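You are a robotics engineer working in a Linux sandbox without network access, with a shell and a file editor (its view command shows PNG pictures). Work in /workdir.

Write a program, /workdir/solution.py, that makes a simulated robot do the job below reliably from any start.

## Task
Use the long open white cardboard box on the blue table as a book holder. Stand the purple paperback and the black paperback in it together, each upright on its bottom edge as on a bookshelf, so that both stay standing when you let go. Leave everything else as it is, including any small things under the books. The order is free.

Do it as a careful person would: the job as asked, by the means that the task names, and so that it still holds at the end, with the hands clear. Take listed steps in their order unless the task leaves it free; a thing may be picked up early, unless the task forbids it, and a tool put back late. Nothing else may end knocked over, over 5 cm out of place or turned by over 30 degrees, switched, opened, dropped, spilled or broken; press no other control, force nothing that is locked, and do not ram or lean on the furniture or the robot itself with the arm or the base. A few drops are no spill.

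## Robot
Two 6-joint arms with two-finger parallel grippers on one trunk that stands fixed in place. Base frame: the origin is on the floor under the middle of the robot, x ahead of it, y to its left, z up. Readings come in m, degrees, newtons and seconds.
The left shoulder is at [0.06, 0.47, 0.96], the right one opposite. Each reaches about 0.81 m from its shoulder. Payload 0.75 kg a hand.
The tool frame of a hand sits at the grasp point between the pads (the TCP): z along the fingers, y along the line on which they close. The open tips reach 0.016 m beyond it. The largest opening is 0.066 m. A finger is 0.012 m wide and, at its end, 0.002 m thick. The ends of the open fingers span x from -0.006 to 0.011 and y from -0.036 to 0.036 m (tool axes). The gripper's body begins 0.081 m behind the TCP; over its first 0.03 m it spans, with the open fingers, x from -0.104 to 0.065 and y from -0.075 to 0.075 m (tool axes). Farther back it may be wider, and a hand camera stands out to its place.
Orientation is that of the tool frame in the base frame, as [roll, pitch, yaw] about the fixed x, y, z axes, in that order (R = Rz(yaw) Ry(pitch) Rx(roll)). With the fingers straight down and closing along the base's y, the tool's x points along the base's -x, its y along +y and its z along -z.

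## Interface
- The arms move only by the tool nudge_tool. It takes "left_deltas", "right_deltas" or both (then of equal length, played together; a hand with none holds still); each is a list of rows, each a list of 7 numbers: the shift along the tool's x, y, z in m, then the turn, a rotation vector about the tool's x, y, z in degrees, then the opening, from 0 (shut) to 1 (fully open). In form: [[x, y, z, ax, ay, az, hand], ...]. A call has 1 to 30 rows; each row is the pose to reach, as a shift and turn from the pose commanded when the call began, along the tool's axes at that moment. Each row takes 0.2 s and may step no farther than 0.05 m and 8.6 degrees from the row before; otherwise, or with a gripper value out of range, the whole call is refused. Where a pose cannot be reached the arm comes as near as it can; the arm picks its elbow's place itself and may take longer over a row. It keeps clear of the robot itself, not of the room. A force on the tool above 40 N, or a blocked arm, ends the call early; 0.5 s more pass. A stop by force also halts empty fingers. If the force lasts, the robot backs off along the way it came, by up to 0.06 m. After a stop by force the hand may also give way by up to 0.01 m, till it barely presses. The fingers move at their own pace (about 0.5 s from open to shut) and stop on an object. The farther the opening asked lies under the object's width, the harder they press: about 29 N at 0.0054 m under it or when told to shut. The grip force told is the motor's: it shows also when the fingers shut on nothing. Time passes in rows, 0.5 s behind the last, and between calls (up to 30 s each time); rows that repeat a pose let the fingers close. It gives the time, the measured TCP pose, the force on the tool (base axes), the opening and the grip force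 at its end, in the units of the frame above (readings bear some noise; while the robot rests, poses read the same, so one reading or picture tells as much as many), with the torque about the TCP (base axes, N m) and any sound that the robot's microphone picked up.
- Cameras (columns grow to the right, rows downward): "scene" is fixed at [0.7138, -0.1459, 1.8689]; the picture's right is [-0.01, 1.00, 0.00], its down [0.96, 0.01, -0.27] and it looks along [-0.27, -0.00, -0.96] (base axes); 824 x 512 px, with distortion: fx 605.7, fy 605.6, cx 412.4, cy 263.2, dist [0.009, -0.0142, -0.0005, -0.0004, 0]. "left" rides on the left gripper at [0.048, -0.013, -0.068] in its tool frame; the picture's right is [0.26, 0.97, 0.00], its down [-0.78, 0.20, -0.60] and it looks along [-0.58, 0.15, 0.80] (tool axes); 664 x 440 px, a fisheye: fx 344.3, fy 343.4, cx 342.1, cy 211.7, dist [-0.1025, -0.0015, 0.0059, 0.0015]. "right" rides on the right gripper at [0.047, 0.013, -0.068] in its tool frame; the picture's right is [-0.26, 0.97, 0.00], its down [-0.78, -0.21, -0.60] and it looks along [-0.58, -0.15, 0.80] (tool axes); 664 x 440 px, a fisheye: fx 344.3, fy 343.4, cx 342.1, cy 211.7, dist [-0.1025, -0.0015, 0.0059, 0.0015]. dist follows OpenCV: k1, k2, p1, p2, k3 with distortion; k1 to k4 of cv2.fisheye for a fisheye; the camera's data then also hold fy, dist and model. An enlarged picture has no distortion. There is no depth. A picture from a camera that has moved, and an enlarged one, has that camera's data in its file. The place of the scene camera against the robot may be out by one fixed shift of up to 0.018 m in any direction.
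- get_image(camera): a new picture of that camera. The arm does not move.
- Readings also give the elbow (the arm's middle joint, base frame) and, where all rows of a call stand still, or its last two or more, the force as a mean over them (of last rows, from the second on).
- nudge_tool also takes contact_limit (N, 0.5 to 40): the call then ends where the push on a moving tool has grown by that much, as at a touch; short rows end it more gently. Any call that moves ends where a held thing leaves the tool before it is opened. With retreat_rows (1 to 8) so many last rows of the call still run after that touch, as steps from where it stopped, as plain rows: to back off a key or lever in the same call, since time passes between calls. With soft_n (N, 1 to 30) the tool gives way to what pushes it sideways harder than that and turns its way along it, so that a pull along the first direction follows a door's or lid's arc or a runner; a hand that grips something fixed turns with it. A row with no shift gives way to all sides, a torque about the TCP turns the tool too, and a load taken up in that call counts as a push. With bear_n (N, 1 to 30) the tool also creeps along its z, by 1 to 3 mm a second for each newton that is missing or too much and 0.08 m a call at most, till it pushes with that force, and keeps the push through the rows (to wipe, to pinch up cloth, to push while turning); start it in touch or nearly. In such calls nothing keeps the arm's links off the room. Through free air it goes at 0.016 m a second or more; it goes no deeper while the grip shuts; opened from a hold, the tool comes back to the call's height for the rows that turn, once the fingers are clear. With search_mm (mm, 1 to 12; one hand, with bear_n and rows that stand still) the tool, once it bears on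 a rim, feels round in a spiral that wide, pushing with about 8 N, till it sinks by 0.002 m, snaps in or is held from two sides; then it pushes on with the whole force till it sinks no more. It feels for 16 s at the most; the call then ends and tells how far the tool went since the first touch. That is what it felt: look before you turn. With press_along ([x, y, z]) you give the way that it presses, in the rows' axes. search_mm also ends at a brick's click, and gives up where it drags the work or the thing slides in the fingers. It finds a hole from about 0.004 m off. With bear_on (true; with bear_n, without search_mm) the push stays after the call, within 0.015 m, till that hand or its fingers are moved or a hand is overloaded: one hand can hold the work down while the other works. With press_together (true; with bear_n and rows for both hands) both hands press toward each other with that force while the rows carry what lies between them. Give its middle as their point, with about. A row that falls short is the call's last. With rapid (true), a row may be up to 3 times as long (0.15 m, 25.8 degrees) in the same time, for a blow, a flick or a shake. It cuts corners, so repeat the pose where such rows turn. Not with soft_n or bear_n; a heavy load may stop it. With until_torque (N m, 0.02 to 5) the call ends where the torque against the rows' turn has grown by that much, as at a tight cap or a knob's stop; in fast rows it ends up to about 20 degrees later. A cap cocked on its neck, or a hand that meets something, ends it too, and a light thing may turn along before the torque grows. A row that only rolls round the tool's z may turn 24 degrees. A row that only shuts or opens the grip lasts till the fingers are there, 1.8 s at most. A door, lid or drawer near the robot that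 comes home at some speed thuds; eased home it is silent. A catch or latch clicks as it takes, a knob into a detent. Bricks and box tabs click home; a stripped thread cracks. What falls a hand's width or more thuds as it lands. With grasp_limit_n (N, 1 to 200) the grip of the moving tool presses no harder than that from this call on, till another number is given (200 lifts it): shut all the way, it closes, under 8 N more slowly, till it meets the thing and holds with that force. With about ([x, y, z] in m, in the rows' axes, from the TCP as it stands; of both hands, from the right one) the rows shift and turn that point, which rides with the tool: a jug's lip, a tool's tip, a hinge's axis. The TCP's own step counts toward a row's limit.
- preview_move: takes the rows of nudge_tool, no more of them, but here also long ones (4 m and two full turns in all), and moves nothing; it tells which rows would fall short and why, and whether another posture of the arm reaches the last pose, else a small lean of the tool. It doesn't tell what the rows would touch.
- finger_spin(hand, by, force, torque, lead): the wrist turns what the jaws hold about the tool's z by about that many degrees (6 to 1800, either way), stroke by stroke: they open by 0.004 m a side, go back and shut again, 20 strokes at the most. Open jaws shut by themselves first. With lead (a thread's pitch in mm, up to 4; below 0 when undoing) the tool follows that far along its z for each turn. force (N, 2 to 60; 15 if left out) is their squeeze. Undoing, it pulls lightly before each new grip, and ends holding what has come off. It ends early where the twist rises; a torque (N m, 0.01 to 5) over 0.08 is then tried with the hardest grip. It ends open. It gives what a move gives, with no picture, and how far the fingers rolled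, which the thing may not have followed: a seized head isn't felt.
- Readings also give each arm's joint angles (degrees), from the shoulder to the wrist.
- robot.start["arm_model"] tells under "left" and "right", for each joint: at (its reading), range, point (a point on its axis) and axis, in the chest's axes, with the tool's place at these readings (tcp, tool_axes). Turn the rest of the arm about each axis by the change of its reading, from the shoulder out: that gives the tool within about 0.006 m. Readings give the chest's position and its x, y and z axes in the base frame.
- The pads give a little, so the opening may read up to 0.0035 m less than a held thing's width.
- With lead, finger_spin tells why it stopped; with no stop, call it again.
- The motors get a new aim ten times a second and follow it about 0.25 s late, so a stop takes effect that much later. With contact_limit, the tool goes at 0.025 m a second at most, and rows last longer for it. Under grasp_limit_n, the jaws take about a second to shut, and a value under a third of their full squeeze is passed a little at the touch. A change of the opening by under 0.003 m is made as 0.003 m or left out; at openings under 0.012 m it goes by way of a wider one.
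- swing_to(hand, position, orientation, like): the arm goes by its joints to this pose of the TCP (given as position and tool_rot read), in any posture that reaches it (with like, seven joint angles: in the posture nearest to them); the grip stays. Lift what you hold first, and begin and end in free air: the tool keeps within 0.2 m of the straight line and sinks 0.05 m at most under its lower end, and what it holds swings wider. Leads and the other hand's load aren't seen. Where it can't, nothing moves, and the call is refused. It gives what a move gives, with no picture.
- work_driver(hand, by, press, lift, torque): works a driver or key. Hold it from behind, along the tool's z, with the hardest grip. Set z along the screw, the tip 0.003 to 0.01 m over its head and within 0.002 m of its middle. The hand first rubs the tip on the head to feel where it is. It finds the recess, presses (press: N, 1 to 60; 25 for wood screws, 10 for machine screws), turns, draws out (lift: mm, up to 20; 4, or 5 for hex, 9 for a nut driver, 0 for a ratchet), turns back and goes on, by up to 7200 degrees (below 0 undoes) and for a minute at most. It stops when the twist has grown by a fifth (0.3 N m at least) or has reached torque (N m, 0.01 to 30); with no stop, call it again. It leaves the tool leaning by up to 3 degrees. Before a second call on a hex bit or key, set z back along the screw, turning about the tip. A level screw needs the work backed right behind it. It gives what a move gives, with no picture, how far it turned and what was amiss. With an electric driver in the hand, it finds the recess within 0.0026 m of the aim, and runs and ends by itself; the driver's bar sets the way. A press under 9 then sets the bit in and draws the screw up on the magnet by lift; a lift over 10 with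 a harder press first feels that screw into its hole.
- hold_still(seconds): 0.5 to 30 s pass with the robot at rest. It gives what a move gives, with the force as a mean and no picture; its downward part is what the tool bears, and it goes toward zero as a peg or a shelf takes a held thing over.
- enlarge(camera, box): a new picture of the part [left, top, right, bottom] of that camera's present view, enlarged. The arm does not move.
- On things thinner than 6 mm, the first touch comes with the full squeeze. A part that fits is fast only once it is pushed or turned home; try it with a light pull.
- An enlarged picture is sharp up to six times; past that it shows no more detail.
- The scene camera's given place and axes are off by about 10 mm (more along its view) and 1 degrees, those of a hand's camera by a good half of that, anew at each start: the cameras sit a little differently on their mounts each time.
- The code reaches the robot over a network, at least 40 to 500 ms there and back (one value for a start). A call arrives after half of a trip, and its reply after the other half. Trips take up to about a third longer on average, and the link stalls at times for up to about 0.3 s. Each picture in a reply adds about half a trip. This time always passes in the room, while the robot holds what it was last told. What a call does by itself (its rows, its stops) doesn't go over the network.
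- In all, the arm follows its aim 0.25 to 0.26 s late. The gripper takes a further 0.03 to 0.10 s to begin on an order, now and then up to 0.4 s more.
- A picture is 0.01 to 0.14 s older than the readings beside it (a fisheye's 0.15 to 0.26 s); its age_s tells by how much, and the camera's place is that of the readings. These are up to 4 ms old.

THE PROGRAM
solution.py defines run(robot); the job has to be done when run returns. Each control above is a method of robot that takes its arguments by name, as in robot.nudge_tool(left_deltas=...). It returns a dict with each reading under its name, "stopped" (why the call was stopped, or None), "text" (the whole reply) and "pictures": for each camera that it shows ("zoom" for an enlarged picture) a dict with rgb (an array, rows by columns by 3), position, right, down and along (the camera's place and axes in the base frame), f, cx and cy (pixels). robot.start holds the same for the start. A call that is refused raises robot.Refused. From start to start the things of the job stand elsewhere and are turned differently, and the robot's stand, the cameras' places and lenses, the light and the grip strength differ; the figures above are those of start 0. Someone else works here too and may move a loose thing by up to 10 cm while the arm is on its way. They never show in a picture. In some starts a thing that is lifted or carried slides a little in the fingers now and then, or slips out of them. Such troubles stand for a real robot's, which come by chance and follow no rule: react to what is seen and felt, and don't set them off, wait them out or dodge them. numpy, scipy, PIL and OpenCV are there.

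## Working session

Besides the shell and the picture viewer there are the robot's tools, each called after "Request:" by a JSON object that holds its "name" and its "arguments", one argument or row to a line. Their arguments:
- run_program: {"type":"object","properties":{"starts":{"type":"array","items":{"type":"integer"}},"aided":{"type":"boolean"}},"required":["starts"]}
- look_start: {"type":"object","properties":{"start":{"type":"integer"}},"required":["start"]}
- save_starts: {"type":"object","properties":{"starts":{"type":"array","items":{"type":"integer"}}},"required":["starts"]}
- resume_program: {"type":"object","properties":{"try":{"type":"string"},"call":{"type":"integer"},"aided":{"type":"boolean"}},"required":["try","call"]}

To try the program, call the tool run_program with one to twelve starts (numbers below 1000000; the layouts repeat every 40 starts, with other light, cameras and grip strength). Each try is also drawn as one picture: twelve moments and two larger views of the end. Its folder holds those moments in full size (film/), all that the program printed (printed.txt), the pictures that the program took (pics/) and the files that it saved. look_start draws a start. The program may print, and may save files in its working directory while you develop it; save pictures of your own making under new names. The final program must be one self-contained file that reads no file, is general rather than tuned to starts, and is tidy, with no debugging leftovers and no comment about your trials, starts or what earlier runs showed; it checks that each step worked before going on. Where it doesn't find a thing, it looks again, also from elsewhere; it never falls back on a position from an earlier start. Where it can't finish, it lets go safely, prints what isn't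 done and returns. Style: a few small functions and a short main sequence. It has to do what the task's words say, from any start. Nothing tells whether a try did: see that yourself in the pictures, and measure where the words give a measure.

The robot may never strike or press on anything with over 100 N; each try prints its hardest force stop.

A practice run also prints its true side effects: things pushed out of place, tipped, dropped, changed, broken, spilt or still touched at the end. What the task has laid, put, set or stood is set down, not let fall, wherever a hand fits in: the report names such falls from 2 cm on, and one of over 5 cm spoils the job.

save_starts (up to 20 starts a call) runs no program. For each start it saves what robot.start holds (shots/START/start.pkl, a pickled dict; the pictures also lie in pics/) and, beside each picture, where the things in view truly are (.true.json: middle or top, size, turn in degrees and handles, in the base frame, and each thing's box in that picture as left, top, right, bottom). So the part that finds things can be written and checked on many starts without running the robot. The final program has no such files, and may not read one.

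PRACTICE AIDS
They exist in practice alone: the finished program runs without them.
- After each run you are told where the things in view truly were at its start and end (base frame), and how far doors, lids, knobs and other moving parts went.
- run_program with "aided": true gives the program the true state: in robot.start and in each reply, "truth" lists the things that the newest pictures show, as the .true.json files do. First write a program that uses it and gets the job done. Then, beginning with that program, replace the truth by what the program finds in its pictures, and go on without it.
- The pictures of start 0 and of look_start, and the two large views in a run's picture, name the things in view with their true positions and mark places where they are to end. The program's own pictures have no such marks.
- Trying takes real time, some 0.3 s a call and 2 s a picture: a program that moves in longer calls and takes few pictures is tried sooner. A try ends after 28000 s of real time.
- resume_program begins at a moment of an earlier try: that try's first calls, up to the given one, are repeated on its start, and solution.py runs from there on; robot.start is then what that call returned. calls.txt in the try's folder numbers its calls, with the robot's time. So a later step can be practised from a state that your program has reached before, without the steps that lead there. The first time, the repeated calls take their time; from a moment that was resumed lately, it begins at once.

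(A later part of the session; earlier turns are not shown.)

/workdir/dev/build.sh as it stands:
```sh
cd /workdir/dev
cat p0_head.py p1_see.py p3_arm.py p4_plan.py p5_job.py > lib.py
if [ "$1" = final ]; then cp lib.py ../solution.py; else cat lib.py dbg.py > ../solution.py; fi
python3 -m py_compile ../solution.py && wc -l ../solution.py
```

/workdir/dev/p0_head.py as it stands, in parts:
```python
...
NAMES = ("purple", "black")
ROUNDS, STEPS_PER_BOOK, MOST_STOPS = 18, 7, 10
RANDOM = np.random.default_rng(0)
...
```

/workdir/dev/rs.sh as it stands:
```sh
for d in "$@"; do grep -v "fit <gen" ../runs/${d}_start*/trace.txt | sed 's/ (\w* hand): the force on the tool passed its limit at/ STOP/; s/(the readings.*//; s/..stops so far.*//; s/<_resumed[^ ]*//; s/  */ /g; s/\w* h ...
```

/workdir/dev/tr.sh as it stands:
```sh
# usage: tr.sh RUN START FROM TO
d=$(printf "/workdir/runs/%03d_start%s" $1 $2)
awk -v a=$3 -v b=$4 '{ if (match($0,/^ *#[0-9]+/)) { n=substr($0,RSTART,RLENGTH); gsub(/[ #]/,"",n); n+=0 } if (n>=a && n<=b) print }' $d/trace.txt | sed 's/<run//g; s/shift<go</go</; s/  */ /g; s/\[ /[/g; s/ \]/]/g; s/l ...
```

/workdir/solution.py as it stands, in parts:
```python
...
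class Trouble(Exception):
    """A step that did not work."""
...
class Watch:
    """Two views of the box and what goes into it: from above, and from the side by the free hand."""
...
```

```bash
cd /workdir/dev; ls ../runs | tail -3; sh rs.sh 045 046 | grep -v "swing\|scene"
```

```text
044_start57
045_start141
046_start72
slant 44.07078841714816 45 [ 0.529 -0.045 1.005] [48.9 46.9 38. -5.2 51.4 4.6]
 #3 t385 l set_fingers<draw_back<_d p[ 0.529 -0.046 1.005] q[49 47 38 -5 51 5] F[-25 29 -11] w0.0215 
 #8 t394 l shift<go<rise<draw_back p[ 0.532 -0.046 0.963] q[49 47 47 -7 42 6] F[-18 19 -6] w0.0215 stopped in row 3 STOP 40 N 
 #9 t395 l shift<go<rise<draw_back p[ 0.522 -0.036 0.944] q[49 45 51 -6 42 6] F[-15 18 -6] w0.0215 stopped in row 3 STOP 40 N 
 #10 t397 l shift<go<rise<draw_back p[ 0.524 -0.036 0.998] q[49 45 41 -6 52 5] F[-18 22 -10] w0.0215 
 #11 t398 l shift<go<rise<draw_back p[ 0.525 -0.038 0.978] q[ 49 38 64 -12 23 12] F[ 23 -25 -2] w0.0215 
 #12 t400 l shift<go<rise<draw_back p[0.479 0.007 1.11 ] q[ 50 21 68 -10 36 8] F[ 5 -5 -8] w0.0215 
slant 69.08902217931988 75 [0.61 0.027 1.016] [ 26.1 57.9 28.7 63.4 60.2 -75.9]
 #3 t280 l set_fingers<draw_back<_d p[0.61 0.028 1.015] q[ 26 58 29 63 60 -76] F[-3 1 0] w0.0214 
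 #8 t291 l shift<go<rise<draw_back p[0.612 0.027 1.019] q[ 25 59 42 101 60 -108] F[ 4 -3 3] w0.0214 
 #9 t292 l shift<go<rise<draw_back p[0.611 0.046 0.976] q[ 23 59 48 101 62 -110] F[-20 8 -1] w0.0214 stopped in row 3 STOP 40 N 
 #10 t293 l shift<go<rise<draw_back p[0.611 0.044 0.975] q[ 23 59 48 100 62 -107] F[ 2 1 -11] w0.0214 
 #11 t294 l shift<go<rise<draw_back p[0.611 0.044 0.975] q[ 23 59 48 100 62 -107] F[ 3 1 -9] w0.0214 
 #12 t296 l shift<go<rise<draw_back p[0.61 0.052 0.973] q[ 23 58 50 99 62 -107] F[-20 9 -1] w0.0214 stopped in row 3 STOP 40 N 
 #13 t297 l shift<go<rise<draw_back p[0.61 0.05 0.973] q[ 23 58 50 98 62 -104] F[ -1 3 -12] w0.0214 
 #14 t298 l shift<go<rise<draw_back p[0.61 0.05 0.974] q[ 23 58 50 98 62 -104] F[ 0 2 -10] w0.0214 
 #15 t299 l shift<go<rise<draw_back p[0.609 0.059 0.981] q[ 22 56 52 97 62 -104] F[-27 12 2] w0.0214 stopped in row 3 STOP 40 N 
 #18 t303 l shift<go<rise<travel p[0.61 0.059 0.982] q[ 22 56 51 96 62 -102] F[-14 7 -6] w0.0214 
 #19 t304 l shift<go<rise<travel p[0.612 0.059 0.995] q[ 22 56 52 102 63 -106] F[11 -4 0] w0.0214 
 #20 t305 l shift<go<rise<travel p[0.608 0.075 0.975] q[ 21 55 57 102 65 -106] F[-20 9 0] w0.0214 stopped in row 4 STOP 40 N 
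 #21 t306 l shift<go<rise<travel p[0.609 0.075 0.974] q[ 21 55 56 101 64 -104] F[ 4 -1 -12] w0.0214 
 #22 t309 l shift<go<rise<travel p[0.601 0.15 1.111] q[ 13 38 61 94 70 -90] F[ 5 -3 -10] w0.0214 
```

```bash
cd /workdir/dev; sed -i 's/MOST_STOPS = 18, 7, 10/MOST_STOPS = 18, 7, 12/' p0_head.py; cat > tmp_fault.py <<'E'

_see0=Watch.see;_F={'n':0,'done':set(),'rng':None}
def _see1(w,guess,shift,turn,hold=None):
    r=_see0(w,guess,shift,turn,hold);k=len(w.books)
    if _F['rng'] is None: _F['rng']=np.random.default_rng(int(abs(w.box[1,3])*1e5));_F['h']=_F['rng'].choice([0.96,0.96,0.83],2)
    if hold is not None and k not in _F['done'] and r[2,3]<_F['h'][min(k,1)]:
        _F['done'].add(k);raise Trouble('forced at z %.2f'%r[2,3])
    return r
Watch.see=_see1
E
sh build.sh; cat tmp_fault.py >> ../solution.py; cat sumr.sh
```

```text
1357 ../solution.py
# usage: sumr.sh RUN : per-start digest
for d in /workdir/runs/$(printf %03d $1)_start*; do echo "== $d"; grep -E "PLAN|TROUBLE|REFUSED" $d/trace.txt | cut -c1-150; done
```

Request:
{"name": "run_program", "arguments": {
  "starts": [181,177,152,165,163,138,185,130],
  "aided": true
}}

```text
start 181: the program ran to its end; ended at 522 s after 326 calls; force stops 0; side effects: none; picture: runs/047_start181/film.png
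truly, at the start (base frame, m): paperback middle [0.601, -0.288, 0.799], turned 88.0 degrees; tissue box middle [0.539, -0.067, 0.756], turned -47.0 degrees; paperback middle [0.6, 0.207, 0.799], turned 88.0 degrees; power bank middle [0.6, 0.2, 0.746], turned -180.0 degrees; wallet middle [0.6, 0.2, 0.729], turned 180.0 degrees
truly, at the end (base frame, m): paperback middle [0.559, -0.039, 0.812], turned 45.0 degrees; tissue box middle [0.539, -0.067, 0.756], turned -47.0 degrees; paperback middle [0.539, -0.1, 0.812], turned 43.0 degrees
truly, parts that move: lid inner wheel turns from 0 (shut) to 360 (open) degrees: 0 at the start, 0 to 0 on the way, 0 at the end; lid inner castor turns from 0 (shut) to 360 (open) degrees: 1.9 at the start, 1.9 to 1.9 on the way, 1.9 at the end; lid outer wheel turns from 0 (shut) to 360 (open) degrees: -0 at the start, -0 to -0 on the way, -0 at the end; back right wheel turns from 0 (shut) to 360 (open) degrees: 0 at the start, 0 to 0 on the way, 0 at the end; back right castor turns from 0 (shut) to 360 (open) degrees: -2.2 at the start, -2.2 to -2.2 on the way, -2.2 at the end; back left wheel turns from 0 (shut) to 360 (open) degrees: -0 at the start, -0 to -0 on the way, -0 at the end; back left castor turns from 0 (shut) to 360 (open) degrees: 2.2 at the start, 2.2 to 2.2 on the way, 2.2 at the end
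TROUBLE #54 forced at z 0.93 _see1<measure<steer<lower_in<stand<advance
refused after 79
TROUBLE #209 forced at z 0.93 _see1<measure<steer<lower_in<stand<advance
TROUBLE #242 the purple book or the box is out of reach advance
The purple book stands in the box. The black book stands in the box.

start 177: the program ran to its end; ended at 457 s after 338 calls; force stops 0; side effects: none; picture: runs/047_start177/film.png
truly, at the start (base frame, m): paperback middle [0.551, -0.239, 0.802], turned -93.0 degrees; tissue box middle [0.598, -0.079, 0.756], turned -94.0 degrees; paperback middle [0.55, 0.257, 0.799], turned 88.0 degrees; soap box middle [0.55, -0.25, 0.737], turned -180.0 degrees; soap box middle [0.55, 0.25, 0.771], turned -180.0 degrees; power bank middle [0.55, 0.25, 0.746], turned -180.0 degrees; wallet middle [0.55, 0.25, 0.729], turned -180.0 degrees
truly, at the end (base frame, m): paperback middle [0.591, -0.107, 0.812], turned -6.0 degrees; tissue box middle [0.598, -0.079, 0.756], turned -94.0 degrees; paperback middle [0.627, -0.083, 0.812], turned -4.0 degrees
truly, parts that move: back left wheel turns from 0 (shut) to 360 (open) degrees: -0 at the start, -0 to -0 on the way, -0 at the end; back left castor turns from 0 (shut) to 360 (open) degrees: 2.2 at the start, 2.2 to 2.2 on the way, 2.2 at the end; lid inner wheel turns from 0 (shut) to 360 (open) degrees: 0 at the start, 0 to 0 on the way, 0 at the end; lid inner castor turns from 0 (shut) to 360 (open) degrees: 1.9 at the start, 1.9 to 1.9 on the way, 1.9 at the end; back right wheel turns from 0 (shut) to 360 (open) degrees: 0 at the start, 0 to 0 on the way, 0 at the end; back right castor turns from 0 (shut) to 360 (open) degrees: -2.2 at the start, -2.2 to -2.2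 on the way, -2.2 at the end; lid outer wheel turns from 0 (shut) to 360 (open) degrees: -0 at the start, -0 to -0 on the way, -0 at the end; grey lint roller roll turns from 0 (shut) to 360 (open) degrees: -0.7 at the start, -0.7 to -0.7 on the way, -0.7 at the end
TROUBLE #97 forced at z 0.92 _see1<measure<steer<lower_in<stand<advance
refused after 197
TROUBLE #266 forced at z 0.81 _see1<measure<lower_in<stand<advance
The purple book stands in the box. The black book stands in the box.

start 152: the program ran to its end; ended at 401 s after 292 calls; force stops 3, the hardest at 40 N; side effects: none; picture: runs/047_start152/film.png
truly, at the start (base frame, m): paperback middle [0.601, -0.288, 0.799], turned 88.0 degrees; tissue box middle [0.592, -0.034, 0.756], turned -83.0 degrees; paperback middle [0.6, 0.207, 0.799], turned 88.0 degrees; power bank middle [0.6, 0.2, 0.746], turned -180.0 degrees; wallet middle [0.6, 0.2, 0.729], turned -180.0 degrees
truly, at the end (base frame, m): paperback middle [0.569, -0.035, 0.812], turned 7.0 degrees; tissue box middle [0.592, -0.034, 0.756], turned -83.0 degrees; paperback middle [0.622, -0.007, 0.812], turned 8.0 degrees
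truly, parts that move: back left wheel turns from 0 (shut) to 360 (open) degrees: -0 at the start, -0 to -0 on the way, -0 at the end; back left castor turns from 0 (shut) to 360 (open) degrees: 2.2 at the start, 2.2 to 2.2 on the way, 2.2 at the end; back right wheel turns from 0 (shut) to 360 (open) degrees: 0 at the start, 0 to 0 on the way, 0 at the end; lid inner wheel turns from 0 (shut) to 360 (open) degrees: 0 at the start, 0 to 0 on the way, 0 at the end; lid inner castor turns from 0 (shut) to 360 (open) degrees: 1.9 at the start, 1.9 to 1.9 on the way, 1.9 at the end; lid outer wheel turns from 0 (shut) to 360 (open) degrees: -0 at the start, -0 to -0 on the way, -0 at the end
TROUBLE #98 forced at z 0.93 _see1<measure<steer<lower_in<stand<advance
TROUBLE #219 forced at z 0.93 _see1<measure<steer<lower_in<stand<advance
The purple book stands in the box. The black book stands in the box.

start 165: the program ran to its end; ended at 383 s after 249 calls; force stops 0; side effects: none; picture: runs/047_start165/film.png
truly, at the start (base frame, m): paperback middle [0.501, -0.238, 0.799], turned 88.0 degrees; tissue box middle [0.533, 0.008, 0.756], turned 135.0 degrees; paperback middle [0.5, 0.257, 0.799], turned 88.0 degrees; soap box middle [0.5, -0.25, 0.737], turned 180.0 degrees; soap box middle [0.5, 0.25, 0.771], turned 180.0 degrees; power bank middle [0.5, 0.25, 0.746], turned -180.0 degrees; wallet middle [0.5, 0.25, 0.729], turned 180.0 degrees
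truly, at the end (base frame, m): paperback middle [0.515, -0.022, 0.812], turned 44.0 degrees; tissue box middle [0.533, 0.008, 0.756], turned 135.0 degrees; paperback middle [0.571, -0.002, 0.812], turned 44.0 degrees
truly, parts that move: back right wheel turns from 0 (shut) to 360 (open) degrees: 0 at the start, 0 to 0 on the way, 0 at the end; back right castor turns from 0 (shut) to 360 (open) degrees: -2.2 at the start, -2.2 to -2.2 on the way, -2.2 at the end; lid inner wheel turns from 0 (shut) to 360 (open) degrees: 0 at the start, 0 to 0 on the way, 0 at the end; lid inner castor turns from 0 (shut) to 360 (open) degrees: 1.9 at the start, 1.9 to 1.9 on the way, 1.9 at the end; back left wheel turns from 0 (shut) to 360 (open) degrees: -0 at the start, -0 to -0 on the way, -0 at the end; back left castor turns from 0 (shut) to 360 (open) degrees: 2.2 at the start, 2.2 to 2.2 on the way, 2.2 at the end; grey lint roller roll turns from 0 (shut) to 360 (open) degrees: -0.7 at the start, -0.7 to -0.7 on the way, -0.7 at the end
TROUBLE #53 forced at z 0.93 _see1<measure<steer<lower_in<stand<advance
TROUBLE #189 forced at z 0.93 _see1<measure<steer<lower_in<stand<advance
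The purple book stands in the box. The black book stands in the box.

start 163: the program ran to its end; ended at 536 s after 293 calls; force stops 0; side effects: none; picture: runs/047_start163/film.png
truly, at the start (base frame, m): paperback middle [0.551, -0.188, 0.799], turned 88.0 degrees; tissue box middle [0.562, 0.077, 0.756], turned -115.0 degrees; paperback middle [0.55, 0.307, 0.799], turned 88.0 degrees; power bank middle [0.55, 0.3, 0.746], turned -180.0 degrees; wallet middle [0.55, 0.3, 0.729], turned 180.0 degrees; back left wheel middle [0.728, 0.249, 0.754], turned to -0.0 degrees (shut 0.0, open 360.0); back left castor middle [0.748, 0.239, 0.754], turned to 2.2 degrees (shut 0.0, open 360.0)
truly, at the end (base frame, m): paperback middle [0.522, 0.056, 0.812], turned -25.0 degrees; tissue box middle [0.562, 0.077, 0.756], turned -115.0 degrees; paperback middle [0.581, 0.073, 0.812], turned -24.0 degrees
truly, parts that move: back left wheel turns from 0 (shut) to 360 (open) degrees: -0 at the start, -0 to -0 on the way, -0 at the end; back left castor turns from 0 (shut) to 360 (open) degrees: 2.2 at the start, 2.2 to 2.2 on the way, 2.2 at the end; back right wheel turns from 0 (shut) to 360 (open) degrees: 0 at the start, 0 to 0 on the way, 0 at the end; back right castor turns from 0 (shut) to 360 (open) degrees: -2.2 at the start, -2.2 to -2.2 on the way, -2.2 at the end; lid inner wheel turns from 0 (shut) to 360 (open) degrees: 0 at the start, 0 to 0 on the way, 0 at the end; lid inner castor turns from 0 (shut) to 360 (open) degrees: 1.9 at the start, 1.9 to 1.9 on the way, 1.9 at the end
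TROUBLE #105 forced at z 0.93 _see1<measure<steer<lower_in<stand<advance
refused after 115
refused after 125
TROUBLE #226 forced at z 0.93 _see1<measure<steer<lower_in<stand<advance
The purple book stands in the box. The black book stands in the box.

start 138: the program ran to its end; ended at 432 s after 287 calls; force stops 0; side effects: none; picture: runs/047_start138/film.png
truly, at the start (base frame, m): paperback middle [0.551, -0.238, 0.799], turned 88.0 degrees; tissue box middle [0.547, -0.087, 0.756], turned -26.0 degrees; paperback middle [0.55, 0.257, 0.799], turned 88.0 degrees; power bank middle [0.55, 0.25, 0.746], turned -180.0 degrees; wallet middle [0.55, 0.25, 0.729], turned 180.0 degrees
truly, at the end (base frame, m): paperback middle [0.555, -0.067, 0.812], turned 63.0 degrees; tissue box middle [0.547, -0.087, 0.756], turned -26.0 degrees; paperback middle [0.506, -0.102, 0.812], turned 62.0 degrees
truly, parts that move: back left wheel turns from 0 (shut) to 360 (open) degrees: -0 at the start, -0 to -0 on the way, -0 at the end; back left castor turns from 0 (shut) to 360 (open) degrees: 2.2 at the start, 2.2 to 2.2 on the way, 2.2 at the end; back right wheel turns from 0 (shut) to 360 (open) degrees: 0 at the start, 0 to 0 on the way, 0 at the end; lid inner wheel turns from 0 (shut) to 360 (open) degrees: 0 at the start, 0 to 0 on the way, 0 at the end; lid inner castor turns from 0 (shut) to 360 (open) degrees: 1.9 at the start, 1.9 to 1.9 on the way, 1.9 at the end
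refused after 61
TROUBLE #101 forced at z 0.93 _see1<measure<steer<lower_in<stand<advance
refused after 116
TROUBLE #222 forced at z 0.92 _see1<measure<steer<lower_in<stand<advance
The purple book stands in the box. The black book stands in the box.

start 185: the program ran to its end; ended at 386 s after 262 calls; force stops 0; side effects: none; picture: runs/047_start185/film.png
truly, at the start (base frame, m): paperback middle [0.501, -0.188, 0.799], turned 88.0 degrees; tissue box middle [0.469, 0.024, 0.756], turned 16.0 degrees; paperback middle [0.5, 0.307, 0.799], turned 88.0 degrees; soap box middle [0.5, 0.3, 0.771], turned -180.0 degrees; power bank middle [0.5, 0.3, 0.746], turned -180.0 degrees; wallet middle [0.5, 0.3, 0.729], turned -180.0 degrees
truly, at the end (base frame, m): paperback middle [0.464, -0.006, 0.812], turned -74.0 degrees; tissue box middle [0.469, 0.024, 0.756], turned 16.0 degrees; paperback middle [0.481, 0.053, 0.812], turned 105.0 degrees
truly, parts that move: back right wheel turns from 0 (shut) to 360 (open) degrees: 0 at the start, 0 to 0 on the way, 0 at the end; back right castor turns from 0 (shut) to 360 (open) degrees: -2.2 at the start, -2.2 to -2.2 on the way, -2.2 at the end; lid inner wheel turns from 0 (shut) to 360 (open) degrees: 0 at the start, 0 to 0 on the way, 0 at the end; lid inner castor turns from 0 (shut) to 360 (open) degrees: 1.9 at the start, 1.9 to 1.9 on the way, 1.9 at the end; back left wheel turns from 0 (shut) to 360 (open) degrees: -0 at the start, -0 to -0 on the way, -0 at the end; back left castor turns from 0 (shut) to 360 (open) degrees: 2.2 at the start, 2.2 to 2.2 on the way, 2.2 at the end
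TROUBLE #70 forced at z 0.81 _see1<measure<lower_in<stand<advance
TROUBLE #183 forced at z 0.93 _see1<measure<steer<lower_in<stand<advance
The purple book stands in the box. The black book stands in the box.

start 130: the program ran to its end; ended at 480 s after 277 calls; force stops 0; side effects: none; picture: runs/047_start130/film.png
truly, at the start (base frame, m): paperback middle [0.551, -0.288, 0.799], turned 88.0 degrees; tissue box middle [0.55, 0.001, 0.756], turned -37.0 degrees; paperback middle [0.55, 0.207, 0.799], turned 88.0 degrees; power bank middle [0.55, 0.2, 0.746], turned -180.0 degrees; wallet middle [0.55, 0.2, 0.729], turned -180.0 degrees; soap box middle [0.55, -0.3, 0.771], turned -180.0 degrees; soap box middle [0.55, -0.3, 0.737], turned -180.0 degrees; back left wheel middle [0.728, 0.149, 0.754], turned to -0.0 degrees (shut 0.0, open 360.0)
truly, at the end (base frame, m): paperback middle [0.523, -0.009, 0.812], turned 55.0 degrees; tissue box middle [0.55, 0.001, 0.756], turned -37.0 degrees; paperback middle [0.573, 0.016, 0.812], turned 53.0 degrees
truly, parts that move: back left wheel turns from 0 (shut) to 360 (open) degrees: -0 at the start, -0 to -0 on the way, -0 at the end; back right wheel turns from 0 (shut) to 360 (open) degrees: 0 at the start, 0 to 0 on the way, 0 at the end; back right castor turns from 0 (shut) to 360 (open) degrees: -2.2 at the start, -2.2 to -2.2 on the way, -2.2 at the end; lid inner wheel turns from 0 (shut) to 360 (open) degrees: 0 at the start, 0 to 0 on the way, 0 at the end; lid inner castor turns from 0 (shut) to 360 (open) degrees: 1.9 at the start, 1.9 to 1.9 on the way, 1.9 at the end; back left castor turns from 0 (shut) to 360 (open) degrees: 2.2 at the start, 2.2 to 2.2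 on the way, 2.2 at the end
TROUBLE #60 forced at z 0.82 _see1<measure<lower_in<stand<advance
TROUBLE #207 forced at z 0.82 _see1<measure<lower_in<stand<advance
The purple book stands in the box. The black book stands in the box.
```

```bash
cd /workdir/dev; grep -E "PLAN|SURVEY|TROUBLE" ../runs/047_start181/trace.txt | sed 's/  */ /g; s/array//g' | cut -c1-200; sh tr.sh 47 181 196 245 150 | grep -v "fit [bf]\|share 0.[0-3]\| r \|>.*0\.[0-3][0-9] n" | cut -c1-150
```

```text
SURVEY box [ 0.535 -0.067 0.72 ] -47 {'purple': (([ 0.601, -0.289, 0.809]), -8), 'black': (([0.599, 0.208, 0.804]), -4)} {}
PLAN black left 52 left 52 [0.018 0.025 1. ] 0.49
SURVEY box [ 0.535 -0.066 0.72 ] -47 {'purple': (([ 0.601, -0.289, 0.809]), -8), 'black': (([0.599, 0.208, 0.804]), -4)} {}
PLAN black left 52 left 52 [0.018 0.025 1. ] 0.34
TROUBLE #54 forced at z 0.93
SURVEY box [ 0.535 -0.066 0.72 ] -47 {'purple': (([ 0.601, -0.289, 0.809]), -8), 'black': (([0.599, 0.208, 0.804]), -4)} {}
PLAN black left 63.88060538435564 left 63.88060538435564 [ 0.018 -0.025 1. ] 1.4
SURVEY box [ 0.534 -0.066 0.72 ] -47 {'purple': (([ 0.6 , -0.289, 0.811]), -8)} {'black': ([ 0.026, -0.021, 0.098])}
PLAN purple right 60 left 45 [-0.009 0.029 1. ] 1.23
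SURVEY box [ 0.534 -0.066 0.72 ] -47 {'purple': (([ 0.6 , -0.289, 0.811]), -8)} {'black': ([ 0.026, -0.021, 0.098])}
PLAN purple left 45 left 45 [-0.009 0.029 1. ] 0.29
TROUBLE #209 forced at z 0.93
SURVEY box [ 0.534 -0.066 0.72 ] -47 {'purple': (([ 0.6 , -0.289, 0.811]), -8)} {'black': ([ 0.026, -0.021, 0.098])}
PLAN purple left 63.624803715410415 right 60 [-0.009 0.029 1. ] 10.82
TROUBLE #242 the purple book or the box is out of reach
SURVEY box [ 0.534 -0.066 0.72 ] -47 {'purple': (([0.603, 0.205, 0.809]), 0)} {'black': ([ 0.026, -0.021, 0.098])}
PLAN purple left 45 left 45 [-0.009 0.029 1. ] 0.44
SURVEY box [ 0.534 -0.066 0.72 ] -47 {'purple': (([0.603, 0.205, 0.809]), 0)} {'black': ([ 0.026, -0.021, 0.098])}
PLAN purple left 45 left 45 [-0.009 0.029 1. ] 0.29
SURVEY box [ 0.534 -0.066 0.72 ] -47 {} {'black': ([ 0.026, -0.021, 0.098]), 'purple': ([-0.005, 0.036, 0.095])}
 #196 t313 l go<steer<lower_in p[0.461 0.044 1.101] q[48 15 75 -7 41 6] F[14 -16 5] w0.0215 
 #197 t314 l go<steer<lower_in p[0.457 0.048 1.109] q[48 13 76 -7 41 6] F[16 -20 5] w0.0215 
 #198 t315 l go<steer<lower_in p[0.456 0.05 1.111] q[48 13 77 -7 41 5] F[9 -12 -3] w0.0215 
#199 right pap[0.48 0.041 1.021] y45 t7 f0.926 tis[0.539 -0.067 0.756] y-47 t0 f0.720 pap[0.539 -0.099 0.812] y43 t0 f0.723
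#200 scene pap[0.48 0.041 1.021] y45 t7 f0.926 tis[0.539 -0.067 0.756] y-47 t0 f0.720 pap[0.539 -0.099 0.812] y43 t0 f0.723
SEEN #200 at [-114. 31. 301.] lean [3.6 0.4] err [6. 0. -0.] true tilt 7 foot 203
 #201 t319 l go<steer<lower_in p[0.456 0.051 1.123] q[48 11 79 -4 37 3] F[15 -18 6] w0.0215 
 #202 t320 l go<steer<lower_in p[0.455 0.051 1.121] q[48 11 80 -4 36 2] F[16 -18 5] w0.0215 
#203 right pap[0.483 0.037 1.032] y43 t3 f0.941 tis[0.539 -0.067 0.756] y-47 t0 f0.720 pap[0.539 -0.099 0.812] y43 t0 f0.723
#204 scene pap[0.483 0.037 1.032] y43 t3 f0.941 tis[0.539 -0.067 0.756] y-47 t0 f0.720 pap[0.539 -0.099 0.812] y43 t0 f0.723
SEEN #204 at [-115. 31. 314.] lean [1.7 0.3] err [-1. 1. 2.] true tilt 3 foot 218
 #205 t326 l go<steer<lower_in p[0.523 -0.022 1.034] q[47 33 64 -5 27 3] F[-17 20 -7] w0.0216 
 #206 t327 l go<steer<lower_in p[0.525 -0.027 1.017] q[48 34 64 -6 26 4] F[-6 9 0] w0.0215 
 #207 t328 l go<steer<lower_in p[0.524 -0.029 1.016] q[48 35 64 -5 26 4] F[-6 5 0] w0.0215 
#208 right pap[0.553 -0.039 0.926] y44 t4 f0.833 tis[0.539 -0.067 0.756] y-47 t0 f0.720 pap[0.539 -0.099 0.812] y43 t0 f0.723
#209 scene pap[0.553 -0.039 0.926] y44 t4 f0.833 tis[0.539 -0.067 0.756] y-47 t0 f0.720 pap[0.539 -0.099 0.812] y43 t0 f0.723
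SEEN #209 at [-6. 32. 210.] lean [2.6 0.7] err [5. 3. 4.] true tilt 4 foot 110
Trouble: forced at z 0.93.
TROUBLE #209 forced at z 0.93
#210 scene pap[0.553 -0.039 0.925] y44 t4 f0.832 tis[0.539 -0.067 0.756] y-47 t0 f0.720 pap[0.539 -0.099 0.812] y43 t0 f0.723
 #211 t332 l set_fingers<draw_back<_d p[0.523 -0.029 1.014] q[48 35 64 -5 26 3] F[-5 6 -1] w0.0215 
 #216 t342 l go<rise<draw_back p[0.499 -0.002 1.08] q[48 26 64 -4 38 3] F[0 2 -12] w0.0215 
 #219 t348 l swing<travel<travel<check_hold p[0.518 0.004 1.035] q[46 26 79 -6 12 -28] F[14 -17 -1] w0.0215 
 #220 t349 l swing<travel<travel<check_hold p[0.503 0.039 1.003] q[44 22 98 -3 -13 -57] F[16 -17 -7] w0.0215 
 #221 t351 l swing<travel<travel<check_hold p[0.477 0.078 0.998] q[42 20 114 -4 -41 -86] F[13 -14 -10] w0.0216 
#222 scene pap[0.597 0.09 0.984] y-19 t85 f0.961 tis[0.539 -0.067 0.756] y-47 t0 f0.720 pap[0.539 -0.099 0.812] y43 t0 f0.723
 fit <genexpr><see_held 0.79 n239 at [0.595 0.093 0.989] h17.4 lean [-3.3 4.4] step [44. 46. -2.] [1.5 0.8 17.5]
 fit <genexpr><see_held 0.82 n238 at [0.596 0.092 0.991] h18.7 lean [-3.7 8.5] step [47. 16. 0.] [5.7 1.3 3.7]
 fit <genexpr><see_held 0.82 n240 at [0.596 0.092 0.991] h19.0 lean [-4.5 8.7] step [42. -12. 0.] [6. 1.4 -11.1]
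 #223 t356 l swing<travel<travel<park p[0.533 0.197 1.014] q[21 20 118 -32 -56 -72] F[12 -6 -7] w0.0216 
 #224 t357 l swing<travel<travel<park p[0.521 0.312 1.024] q[0 17 121 -59 -71 -59] F[18 -1 -10] w0.0216 
 #225 t359 l swing<travel<travel<park p[0.453 0.414 1.014] q[-22 13 125 -87 -86 -45] F[16 4 -10] w0.0216 
#226 scene pap[0.565 0.394 1.018] y33 t89 f1.004 tis[0.539 -0.067 0.756] y-47 t0 f0.720 pap[0.539 -0.099 0.812] y43 t0 f0.723
#227 scene pap[0.564 0.394 1.018] y33 t89 f1.003 tis[0.539 -0.067 0.756] y-47 t0 f0.720 pap[0.539 -0.099 0.812] y43 t0 f0.723
SURVEY box [0.534 -0.066 0.72] -47 {'purple': (array([0.6 , -0.289, 0.811]), -8)} {'black': array([0.026, -0.021, 0.098])}
PLAN purple left 63.624803715410415 right 60 [-0.009 0.029 1.] 10.82
 #228 t363 l swing<travel<travel<lay_down p[0.523 0.244 0.963] q[7 24 114 -68 -63 -50] F[-15 3 2] w0.0216 
 #229 t365 l go<lay_down<advance p[0.532 0.241 0.844] q[8 45 109 -61 -71 -67] F[-13 2 6] w0.0216 
 #230 t366 l go<lay_down<advance p[0.533 0.242 0.846] q[8 45 109 -60 -71 -68] F[6 -1 1] w0.0216 
 #231 t367 l go<lay_down<advance p[0.529 0.242 0.845] q[8 45 110 -61 -72 -68] F[6 -2 1] w0.0216 
#232 scene pap[0.644 0.223 0.839] y-65 t88 f0.820 tis[0.539 -0.067 0.756] y-47 t0 f0.720 pap[0.539 -0.099 0.812] y43 t0 f0.723
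 fit <genexpr><see_held 0.87 n239 at [0.644 0.222 0.853] h1.6 lean [-2.5 7.2] step [45. 16. 13.] [2.9 0.9 1.6]
 #233 t369 l go<lay_down<advance p[0.481 0.231 0.827] q[10 44 119 -56 -74 -74] F[12 -1 -17] w0.0216 
 #234 t370 l go<lay_down<advance p[0.482 0.228 0.845] q[11 41 120 -56 -74 -75] F[12 -1 -16] w0.0216 
 #235 t374 l lower<set_down<put_away<lay_down p[0.483 0.228 0.826] q[11 46 118 -55 -76 -78] F[-11 3 8] w0.0216 
 #236 t378 l lower<set_down<put_away<lay_down p[0.486 0.226 0.807] q[11 50 116 -54 -78 -81] F[-9 3 11] w0.0216 
 #237 t382 l lower<set_down<put_away<lay_down p[0.487 0.226 0.806] q[11 50 115 -54 -78 -81] F[-10 3 12] w0.0216 
 #238 t385 l set_fingers<let_go<put_away<lay_down p[0.486 0.226 0.803] q[11 51 115 -54 -78 -81] F[-6 2 7] w0.0532 
 #239 t388 l go<let_go<put_away p[0.449 0.296 0.795] q[-1 50 124 -65 -84 -86] F[9 -2 -16] w0.0532 
 #240 t389 l set_fingers<let_go<put_away<lay_down p[0.449 0.296 0.796] q[-1 50 124 -65 -84 -86] F[8 -2 -15] w0.0660 
 #241 t391 l go<rise<put_away p[0.451 0.297 0.912] q[-1 27 131 -67 -78 -72] F[12 -1 -12] w0.0660 
 #242 t394 l go<rise<put_away p[0.448 0.296 1.105] q[-1 -4 123 -80 -66 -32] F[0 1 -11] w0.0660 
Trouble: the purple book or the box is out of reach.
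TROUBLE #242 the purple book or the box is out of reach
#243 scene pap[0.604 0.203 0.799] y29 t90 f0.788 tis[0.539 -0.067 0.756] y-47 t0 f0.720 pap[0.539 -0.099 0.812] y43 t0 f0.723
 #244 t395 l go<rise<draw_back p[0.447 0.296 1.11] q[-1 -5 123 -81 -66 -30] F[0 1 -11] w0.0660 
```

```bash
cd /workdir/dev; sh build.sh final; mkdir -p bak9; cp p*.py bak9/; cp ../solution.py final_048.py; python3 -m pyflakes ../solution.py 2>&1 | head; awk 'length>120' ../solution.py; grep -n -i "open(\|pickle\|truth\|trial\|debug\|start [0-9]" ../solution.py
```

```text
1292 ../solution.py
python3.13: No module named pyflakes
```

Request:
{"name": "run_program", "arguments": {
  "starts": [541,537,552,555,525,523,538,545,530,546,522,526]
}}

```text
start 541: the program ran to its end; ended at 260 s after 181 calls; force stops 0; side effects: none; picture: runs/048_start541/film.png
truly, at the start (base frame, m): paperback middle [0.601, -0.288, 0.799], turned 88.0 degrees; tissue box middle [0.539, -0.067, 0.756], turned -47.0 degrees; paperback middle [0.6, 0.207, 0.799], turned 88.0 degrees; soap box middle [0.6, -0.3, 0.737], turned 180.0 degrees; power bank middle [0.6, 0.2, 0.746], turned -180.0 degrees; wallet middle [0.6, 0.2, 0.729], turned 180.0 degrees
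truly, at the end (base frame, m): paperback middle [0.527, -0.077, 0.812], turned 45.0 degrees; tissue box middle [0.539, -0.067, 0.756], turned -47.0 degrees; paperback middle [0.574, -0.069, 0.812], turned 42.0 degrees
truly, parts that move: lid inner wheel turns from 0 (shut) to 360 (open) degrees: 0 at the start, 0 to 0 on the way, 0 at the end; lid inner castor turns from 0 (shut) to 360 (open) degrees: 1.9 at the start, 1.9 to 1.9 on the way, 1.9 at the end; lid outer wheel turns from 0 (shut) to 360 (open) degrees: -0 at the start, -0 to -0 on the way, -0 at the end; back right wheel turns from 0 (shut) to 360 (open) degrees: 0 at the start, 0 to 0 on the way, 0 at the end; back right castor turns from 0 (shut) to 360 (open) degrees: -2.2 at the start, -2.2 to -2.2 on the way, -2.2 at the end; back left wheel turns from 0 (shut) to 360 (open) degrees: -0 at the start, -0 to -0 on the way, -0 at the end; back left castor turns from 0 (shut) to 360 (open) degrees: 2.2 at the start, 2.2 to 2.2 on the way, 2.2 at the end
The purple book stands in the box.
The black book stands in the box.

start 537: the program ran to its end; ended at 345 s after 234 calls; force stops 0; side effects: none; picture: runs/048_start537/film.png
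truly, at the start (base frame, m): paperback middle [0.551, -0.239, 0.802], turned -93.0 degrees; tissue box middle [0.598, -0.079, 0.756], turned -94.0 degrees; paperback middle [0.55, 0.257, 0.799], turned 88.0 degrees; power bank middle [0.55, 0.25, 0.746], turned -180.0 degrees; wallet middle [0.55, 0.25, 0.729], turned 180.0 degrees
truly, at the end (base frame, m): paperback middle [0.571, -0.074, 0.812], turned -3.0 degrees; tissue box middle [0.598, -0.079, 0.756], turned -94.0 degrees; paperback middle [0.622, -0.109, 0.812], turned -3.0 degrees
truly, parts that move: back right wheel turns from 0 (shut) to 360 (open) degrees: 0 at the start, 0 to 0 on the way, 0 at the end; back right castor turns from 0 (shut) to 360 (open) degrees: -2.2 at the start, -2.2 to -2.2 on the way, -2.2 at the end; back left wheel turns from 0 (shut) to 360 (open) degrees: -0 at the start, -0 to -0 on the way, -0 at the end; back left castor turns from 0 (shut) to 360 (open) degrees: 2.2 at the start, 2.2 to 2.2 on the way, 2.2 at the end; lid inner wheel turns from 0 (shut) to 360 (open) degrees: 0 at the start, 0 to 0 on the way, 0 at the end; lid inner castor turns from 0 (shut) to 360 (open) degrees: 1.9 at the start, 1.9 to 1.9 on the way, 1.9 at the end; grey lint roller roll turns from 0 (shut) to 360 (open) degrees: -0.7 at the start, -0.7 to -0.7 on the way, -0.7 at the end
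Trouble: the right hand's camera does not show the purple book where it should be.
The purple book stands in the box.
The black book stands in the box.

start 552: the program ran to its end; ended at 290 s after 204 calls; force stops 0; side effects: none; picture: runs/048_start552/film.png
truly, at the start (base frame, m): paperback middle [0.601, -0.288, 0.799], turned 88.0 degrees; tissue box middle [0.592, -0.034, 0.756], turned -83.0 degrees; paperback middle [0.6, 0.207, 0.799], turned 88.0 degrees; power bank middle [0.6, 0.2, 0.746], turned -180.0 degrees; wallet middle [0.6, 0.2, 0.729], turned -180.0 degrees
truly, at the end (base frame, m): paperback middle [0.57, -0.034, 0.812], turned 8.0 degrees; tissue box middle [0.592, -0.034, 0.756], turned -83.0 degrees; paperback middle [0.616, 0.003, 0.812], turned 8.0 degrees
truly, parts that move: back left wheel turns from 0 (shut) to 360 (open) degrees: -0 at the start, -0 to -0 on the way, -0 at the end; back left castor turns from 0 (shut) to 360 (open) degrees: 2.2 at the start, 2.2 to 2.2 on the way, 2.2 at the end; back right wheel turns from 0 (shut) to 360 (open) degrees: 0 at the start, 0 to 0 on the way, 0 at the end; lid inner wheel turns from 0 (shut) to 360 (open) degrees: 0 at the start, 0 to 0 on the way, 0 at the end; lid outer wheel turns from 0 (shut) to 360 (open) degrees: -0 at the start, -0 to -0 on the way, -0 at the end; lid inner castor turns from 0 (shut) to 360 (open) degrees: 1.9 at the start, 1.9 to 1.9 on the way, 1.9 at the end
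The purple book stands in the box.
The black book stands in the box.

start 555: the program ran to its end; ended at 312 s after 234 calls; force stops 0; side effects: none; picture: runs/048_start555/film.png
truly, at the start (base frame, m): paperback middle [0.551, -0.288, 0.799], turned 88.0 degrees; tissue box middle [0.519, -0.074, 0.756], turned -132.0 degrees; paperback middle [0.55, 0.207, 0.799], turned 88.0 degrees; soap box middle [0.55, 0.2, 0.771], turned 180.0 degrees; power bank middle [0.55, 0.2, 0.746], turned -180.0 degrees; wallet middle [0.55, 0.2, 0.729], turned 180.0 degrees
truly, at the end (base frame, m): paperback middle [0.54, -0.097, 0.812], turned -43.0 degrees; tissue box middle [0.519, -0.074, 0.756], turned -132.0 degrees; paperback middle [0.524, -0.04, 0.812], turned -44.0 degrees
truly, parts that move: lid inner wheel turns from 0 (shut) to 360 (open) degrees: 0 at the start, 0 to 0 on the way, 0 at the end; lid inner castor turns from 0 (shut) to 360 (open) degrees: 1.9 at the start, 1.9 to 1.9 on the way, 1.9 at the end; lid outer wheel turns from 0 (shut) to 360 (open) degrees: -0 at the start, -0 to -0 on the way, -0 at the end; back right wheel turns from 0 (shut) to 360 (open) degrees: 0 at the start, 0 to 0 on the way, 0 at the end; back right castor turns from 0 (shut) to 360 (open) degrees: -2.2 at the start, -2.2 to -2.2 on the way, -2.2 at the end; back left wheel turns from 0 (shut) to 360 (open) degrees: -0 at the start, -0 to -0 on the way, -0 at the end; back left castor turns from 0 (shut) to 360 (open) degrees: 2.2 at the start, 2.2 to 2.2 on the way, 2.2 at the end
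The purple book stands in the box.
The black book stands in the box.

start 525: the program ran to its end; ended at 260 s after 183 calls; force stops 0; side effects: none; picture: runs/048_start525/film.png
truly, at the start (base frame, m): paperback middle [0.501, -0.238, 0.799], turned 88.0 degrees; tissue box middle [0.533, 0.008, 0.756], turned 135.0 degrees; paperback middle [0.5, 0.257, 0.799], turned 88.0 degrees; soap box middle [0.5, 0.25, 0.771], turned 180.0 degrees; power bank middle [0.5, 0.25, 0.746], turned -180.0 degrees; soap box middle [0.5, -0.25, 0.771], turned 180.0 degrees; wallet middle [0.5, 0.25, 0.729], turned 180.0 degrees; soap box middle [0.5, -0.25, 0.737], turned 180.0 degrees; back left wheel middle [0.678, 0.199, 0.754], turned to -0.0 degrees (shut 0.0, open 360.0); back left castor middle [0.698, 0.189, 0.754], turned to 2.2 degrees (shut 0.0, open 360.0)
truly, at the end (base frame, m): paperback middle [0.52, -0.011, 0.812], turned 45.0 degrees; tissue box middle [0.533, 0.008, 0.756], turned 135.0 degrees; paperback middle [0.575, 0.004, 0.812], turned 43.0 degrees
truly, parts that move: back left wheel turns from 0 (shut) to 360 (open) degrees: -0 at the start, -0 to -0 on the way, -0 at the end; back left castor turns from 0 (shut) to 360 (open) degrees: 2.2 at the start, 2.2 to 2.2 on the way, 2.2 at the end; back right wheel turns from 0 (shut) to 360 (open) degrees: 0 at the start, 0 to 0 on the way, 0 at the end; back right castor turns from 0 (shut) to 360 (open) degrees: -2.2 at the start, -2.2 to -2.2 on the way, -2.2 at the end; lid inner wheel turns from 0 (shut) to 360 (open) degrees: 0 at the start, 0 to 0 on the way, 0 at the end; lid inner castor turns from 0 (shut) to 360 (open) degrees: 1.9 at the start, 1.9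 to 1.9 on the way, 1.9 at the end
The purple book stands in the box.
The black book stands in the box.

start 523: the program ran to its end; ended at 269 s after 199 calls; force stops 0; side effects: none; picture: runs/048_start523/film.png
truly, at the start (base frame, m): paperback middle [0.551, -0.188, 0.799], turned 88.0 degrees; tissue box middle [0.562, 0.077, 0.756], turned -115.0 degrees; paperback middle [0.55, 0.307, 0.799], turned 88.0 degrees; power bank middle [0.55, 0.3, 0.746], turned -180.0 degrees; wallet middle [0.55, 0.3, 0.729], turned 180.0 degrees
truly, at the end (base frame, m): paperback middle [0.518, 0.072, 0.812], turned -24.0 degrees; tissue box middle [0.562, 0.077, 0.756], turned -115.0 degrees; paperback middle [0.582, 0.073, 0.812], turned -24.0 degrees
truly, parts that move: back right wheel turns from 0 (shut) to 360 (open) degrees: 0 at the start, 0 to 0 on the way, 0 at the end; back right castor turns from 0 (shut) to 360 (open) degrees: -2.2 at the start, -2.2 to -2.2 on the way, -2.2 at the end; lid inner wheel turns from 0 (shut) to 360 (open) degrees: 0 at the start, 0 to 0 on the way, 0 at the end; lid inner castor turns from 0 (shut) to 360 (open) degrees: 1.9 at the start, 1.9 to 1.9 on the way, 1.9 at the end; back left wheel turns from 0 (shut) to 360 (open) degrees: -0 at the start, -0 to -0 on the way, -0 at the end; back left castor turns from 0 (shut) to 360 (open) degrees: 2.2 at the start, 2.2 to 2.2 on the way, 2.2 at the end
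The purple book stands in the box.
The black book stands in the box.

start 538: the program ran to its end; ended at 272 s after 154 calls; force stops 0; side effects: none; picture: runs/048_start538/film.png
truly, at the start (base frame, m): paperback middle [0.551, -0.238, 0.799], turned 88.0 degrees; tissue box middle [0.547, -0.087, 0.756], turned -26.0 degrees; paperback middle [0.55, 0.257, 0.799], turned 88.0 degrees; soap box middle [0.55, 0.25, 0.771], turned 180.0 degrees; power bank middle [0.55, 0.25, 0.746], turned -180.0 degrees; wallet middle [0.55, 0.25, 0.729], turned 180.0 degrees; soap box middle [0.55, -0.25, 0.737], turned 180.0 degrees
truly, at the end (base frame, m): paperback middle [0.549, -0.127, 0.812], turned -117.0 degrees; tissue box middle [0.547, -0.087, 0.756], turned -27.0 degrees; paperback middle [0.546, -0.079, 0.812], turned 63.0 degrees
truly, parts that move: back right wheel turns from 0 (shut) to 360 (open) degrees: 0 at the start, 0 to 0 on the way, 0 at the end; back right castor turns from 0 (shut) to 360 (open) degrees: -2.2 at the start, -2.2 to -2.2 on the way, -2.2 at the end; back left wheel turns from 0 (shut) to 360 (open) degrees: -0 at the start, -0 to -0 on the way, -0 at the end; lid inner wheel turns from 0 (shut) to 360 (open) degrees: 0 at the start, 0 to 0 on the way, 0 at the end; lid inner castor turns from 0 (shut) to 360 (open) degrees: 1.9 at the start, 1.9 to 1.9 on the way, 1.9 at the end; back left castor turns from 0 (shut) to 360 (open) degrees: 2.2 at the start, 2.2 to 2.2 on the way, 2.2 at the end
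The purple book stands in the box.
The black book stands in the box.

start 545: the program ran to its end; ended at 294 s after 207 calls; force stops 0; side effects: none; picture: runs/048_start545/film.png
truly, at the start (base frame, m): paperback middle [0.501, -0.188, 0.799], turned 88.0 degrees; tissue box middle [0.469, 0.024, 0.756], turned 16.0 degrees; paperback middle [0.5, 0.307, 0.799], turned 88.0 degrees; power bank middle [0.5, 0.3, 0.746], turned -180.0 degrees; wallet middle [0.5, 0.3, 0.729], turned -180.0 degrees
truly, at the end (base frame, m): paperback middle [0.463, 0.042, 0.812], turned -75.0 degrees; tissue box middle [0.469, 0.024, 0.756], turned 16.0 degrees; paperback middle [0.51, 0.002, 0.812], turned -75.0 degrees
truly, parts that move: back left wheel turns from 0 (shut) to 360 (open) degrees: -0 at the start, -0 to -0 on the way, -0 at the end; back left castor turns from 0 (shut) to 360 (open) degrees: 2.2 at the start, 2.2 to 2.2 on the way, 2.2 at the end; back right wheel turns from 0 (shut) to 360 (open) degrees: 0 at the start, 0 to 0 on the way, 0 at the end; back right castor turns from 0 (shut) to 360 (open) degrees: -2.2 at the start, -2.2 to -2.2 on the way, -2.2 at the end; lid inner wheel turns from 0 (shut) to 360 (open) degrees: 0 at the start, 0 to 0 on the way, 0 at the end; lid inner castor turns from 0 (shut) to 360 (open) degrees: 1.9 at the start, 1.9 to 1.9 on the way, 1.9 at the end
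The purple book stands in the box.
The black book stands in the box.

start 530: the program ran to its end; ended at 263 s after 173 calls; force stops 0; side effects: none; picture: runs/048_start530/film.png
truly, at the start (base frame, m): paperback middle [0.551, -0.288, 0.799], turned 88.0 degrees; tissue box middle [0.55, 0.001, 0.756], turned -37.0 degrees; paperback middle [0.55, 0.207, 0.799], turned 88.0 degrees; power bank middle [0.55, 0.2, 0.746], turned -180.0 degrees; soap box middle [0.55, -0.3, 0.737], turned 180.0 degrees; wallet middle [0.55, 0.2, 0.729], turned 180.0 degrees
truly, at the end (base frame, m): paperback middle [0.532, -0.024, 0.812], turned 54.0 degrees; tissue box middle [0.55, 0.001, 0.756], turned -37.0 degrees; paperback middle [0.584, 0.005, 0.812], turned 53.0 degrees
truly, parts that move: back left wheel turns from 0 (shut) to 360 (open) degrees: -0 at the start, -0 to -0 on the way, -0 at the end; back right wheel turns from 0 (shut) to 360 (open) degrees: 0 at the start, 0 to 0 on the way, 0 at the end; back left castor turns from 0 (shut) to 360 (open) degrees: 2.2 at the start, 2.2 to 2.2 on the way, 2.2 at the end; back right castor turns from 0 (shut) to 360 (open) degrees: -2.2 at the start, -2.2 to -2.2 on the way, -2.2 at the end; lid inner wheel turns from 0 (shut) to 360 (open) degrees: 0 at the start, 0 to 0 on the way, 0 at the end; lid inner castor turns from 0 (shut) to 360 (open) degrees: 1.9 at the start, 1.9 to 1.9 on the way, 1.9 at the end
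The purple book stands in the box.
The black book stands in the box.

start 546: the program ran to its end; ended at 344 s after 187 calls; force stops 0; side effects: none; picture: runs/048_start546/film.png
truly, at the start (base frame, m): paperback middle [0.501, -0.288, 0.799], turned 88.0 degrees; tissue box middle [0.503, -0.078, 0.756], turned 39.0 degrees; paperback middle [0.5, 0.207, 0.799], turned 88.0 degrees; soap box middle [0.5, -0.3, 0.737], turned 180.0 degrees; soap box middle [0.5, 0.2, 0.771], turned 180.0 degrees; power bank middle [0.5, 0.2, 0.746], turned -180.0 degrees; wallet middle [0.5, 0.2, 0.729], turned 180.0 degrees
truly, at the end (base frame, m): paperback middle [0.543, -0.085, 0.812], turned -50.0 degrees; tissue box middle [0.503, -0.078, 0.756], turned 39.0 degrees; paperback middle [0.486, -0.075, 0.812], turned -50.0 degrees
truly, parts that move: back left wheel turns from 0 (shut) to 360 (open) degrees: -0 at the start, -0 to -0 on the way, -0 at the end; back right wheel turns from 0 (shut) to 360 (open) degrees: 0 at the start, 0 to 0 on the way, 0 at the end; back right castor turns from 0 (shut) to 360 (open) degrees: -2.2 at the start, -2.2 to -2.2 on the way, -2.2 at the end; lid inner wheel turns from 0 (shut) to 360 (open) degrees: 0 at the start, 0 to 0 on the way, 0 at the end; lid inner castor turns from 0 (shut) to 360 (open) degrees: 1.9 at the start, 1.9 to 1.9 on the way, 1.9 at the end; back left castor turns from 0 (shut) to 360 (open) degrees: 2.2 at the start, 2.2 to 2.2 on the way, 2.2 at the end
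The purple book stands in the box.
The black book stands in the box.

start 522: the program ran to its end; ended at 350 s after 178 calls; force stops 0; side effects: none; picture: runs/048_start522/film.png
truly, at the start (base frame, m): paperback middle [0.601, -0.238, 0.799], turned 88.0 degrees; tissue box middle [0.612, -0.076, 0.756], turned -34.0 degrees; paperback middle [0.6, 0.257, 0.799], turned 88.0 degrees; soap box middle [0.6, 0.25, 0.771], turned 180.0 degrees; power bank middle [0.6, 0.25, 0.746], turned -180.0 degrees; wallet middle [0.6, 0.25, 0.729], turned 180.0 degrees; soap box middle [0.6, -0.25, 0.737], turned 180.0 degrees
truly, at the end (base frame, m): paperback middle [0.584, -0.086, 0.812], turned 56.0 degrees; tissue box middle [0.612, -0.076, 0.756], turned -34.0 degrees; paperback middle [0.633, -0.06, 0.812], turned 56.0 degrees
truly, parts that move: back right wheel turns from 0 (shut) to 360 (open) degrees: 0 at the start, 0 to 0 on the way, 0 at the end; back right castor turns from 0 (shut) to 360 (open) degrees: -2.2 at the start, -2.2 to -2.2 on the way, -2.2 at the end; lid inner wheel turns from 0 (shut) to 360 (open) degrees: 0 at the start, 0 to 0 on the way, 0 at the end; lid inner castor turns from 0 (shut) to 360 (open) degrees: 1.9 at the start, 1.9 to 1.9 on the way, 1.9 at the end; back left wheel turns from 0 (shut) to 360 (open) degrees: -0 at the start, -0 to -0 on the way, -0 at the end; back left castor turns from 0 (shut) to 360 (open) degrees: 2.2 at the start, 2.2 to 2.2 on the way, 2.2 at the end
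Trouble: the box has moved.
The purple book stands in the box.
The black book stands in the box.

start 526: the program ran to its end; ended at 228 s after 154 calls; force stops 0; side effects: none; picture: runs/048_start526/film.png
truly, at the start (base frame, m): paperback middle [0.551, -0.238, 0.799], turned 88.0 degrees; tissue box middle [0.521, -0.003, 0.756], turned 9.0 degrees; paperback middle [0.55, 0.257, 0.799], turned 88.0 degrees; soap box middle [0.55, 0.25, 0.771], turned 180.0 degrees
truly, at the end (base frame, m): paperback middle [0.52, -0.02, 0.812], turned -78.0 degrees; tissue box middle [0.521, -0.003, 0.756], turned 9.0 degrees; paperback middle [0.538, 0.022, 0.812], turned 99.0 degrees
truly, parts that move: back right wheel turns from 0 (shut) to 360 (open) degrees: 0 at the start, 0 to 0 on the way, 0 at the end; lid inner wheel turns from 0 (shut) to 360 (open) degrees: 0 at the start, 0 to 0 on the way, 0 at the end; back right castor turns from 0 (shut) to 360 (open) degrees: -2.2 at the start, -2.2 to -2.2 on the way, -2.2 at the end; lid inner castor turns from 0 (shut) to 360 (open) degrees: 1.9 at the start, 1.9 to 1.9 on the way, 1.9 at the end; back left wheel turns from 0 (shut) to 360 (open) degrees: -0 at the start, -0 to -0 on the way, -0 at the end; back left castor turns from 0 (shut) to 360 (open) degrees: 2.2 at the start, 2.2 to 2.2 on the way, 2.2 at the end
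The purple book stands in the box.
The black book stands in the box.
```

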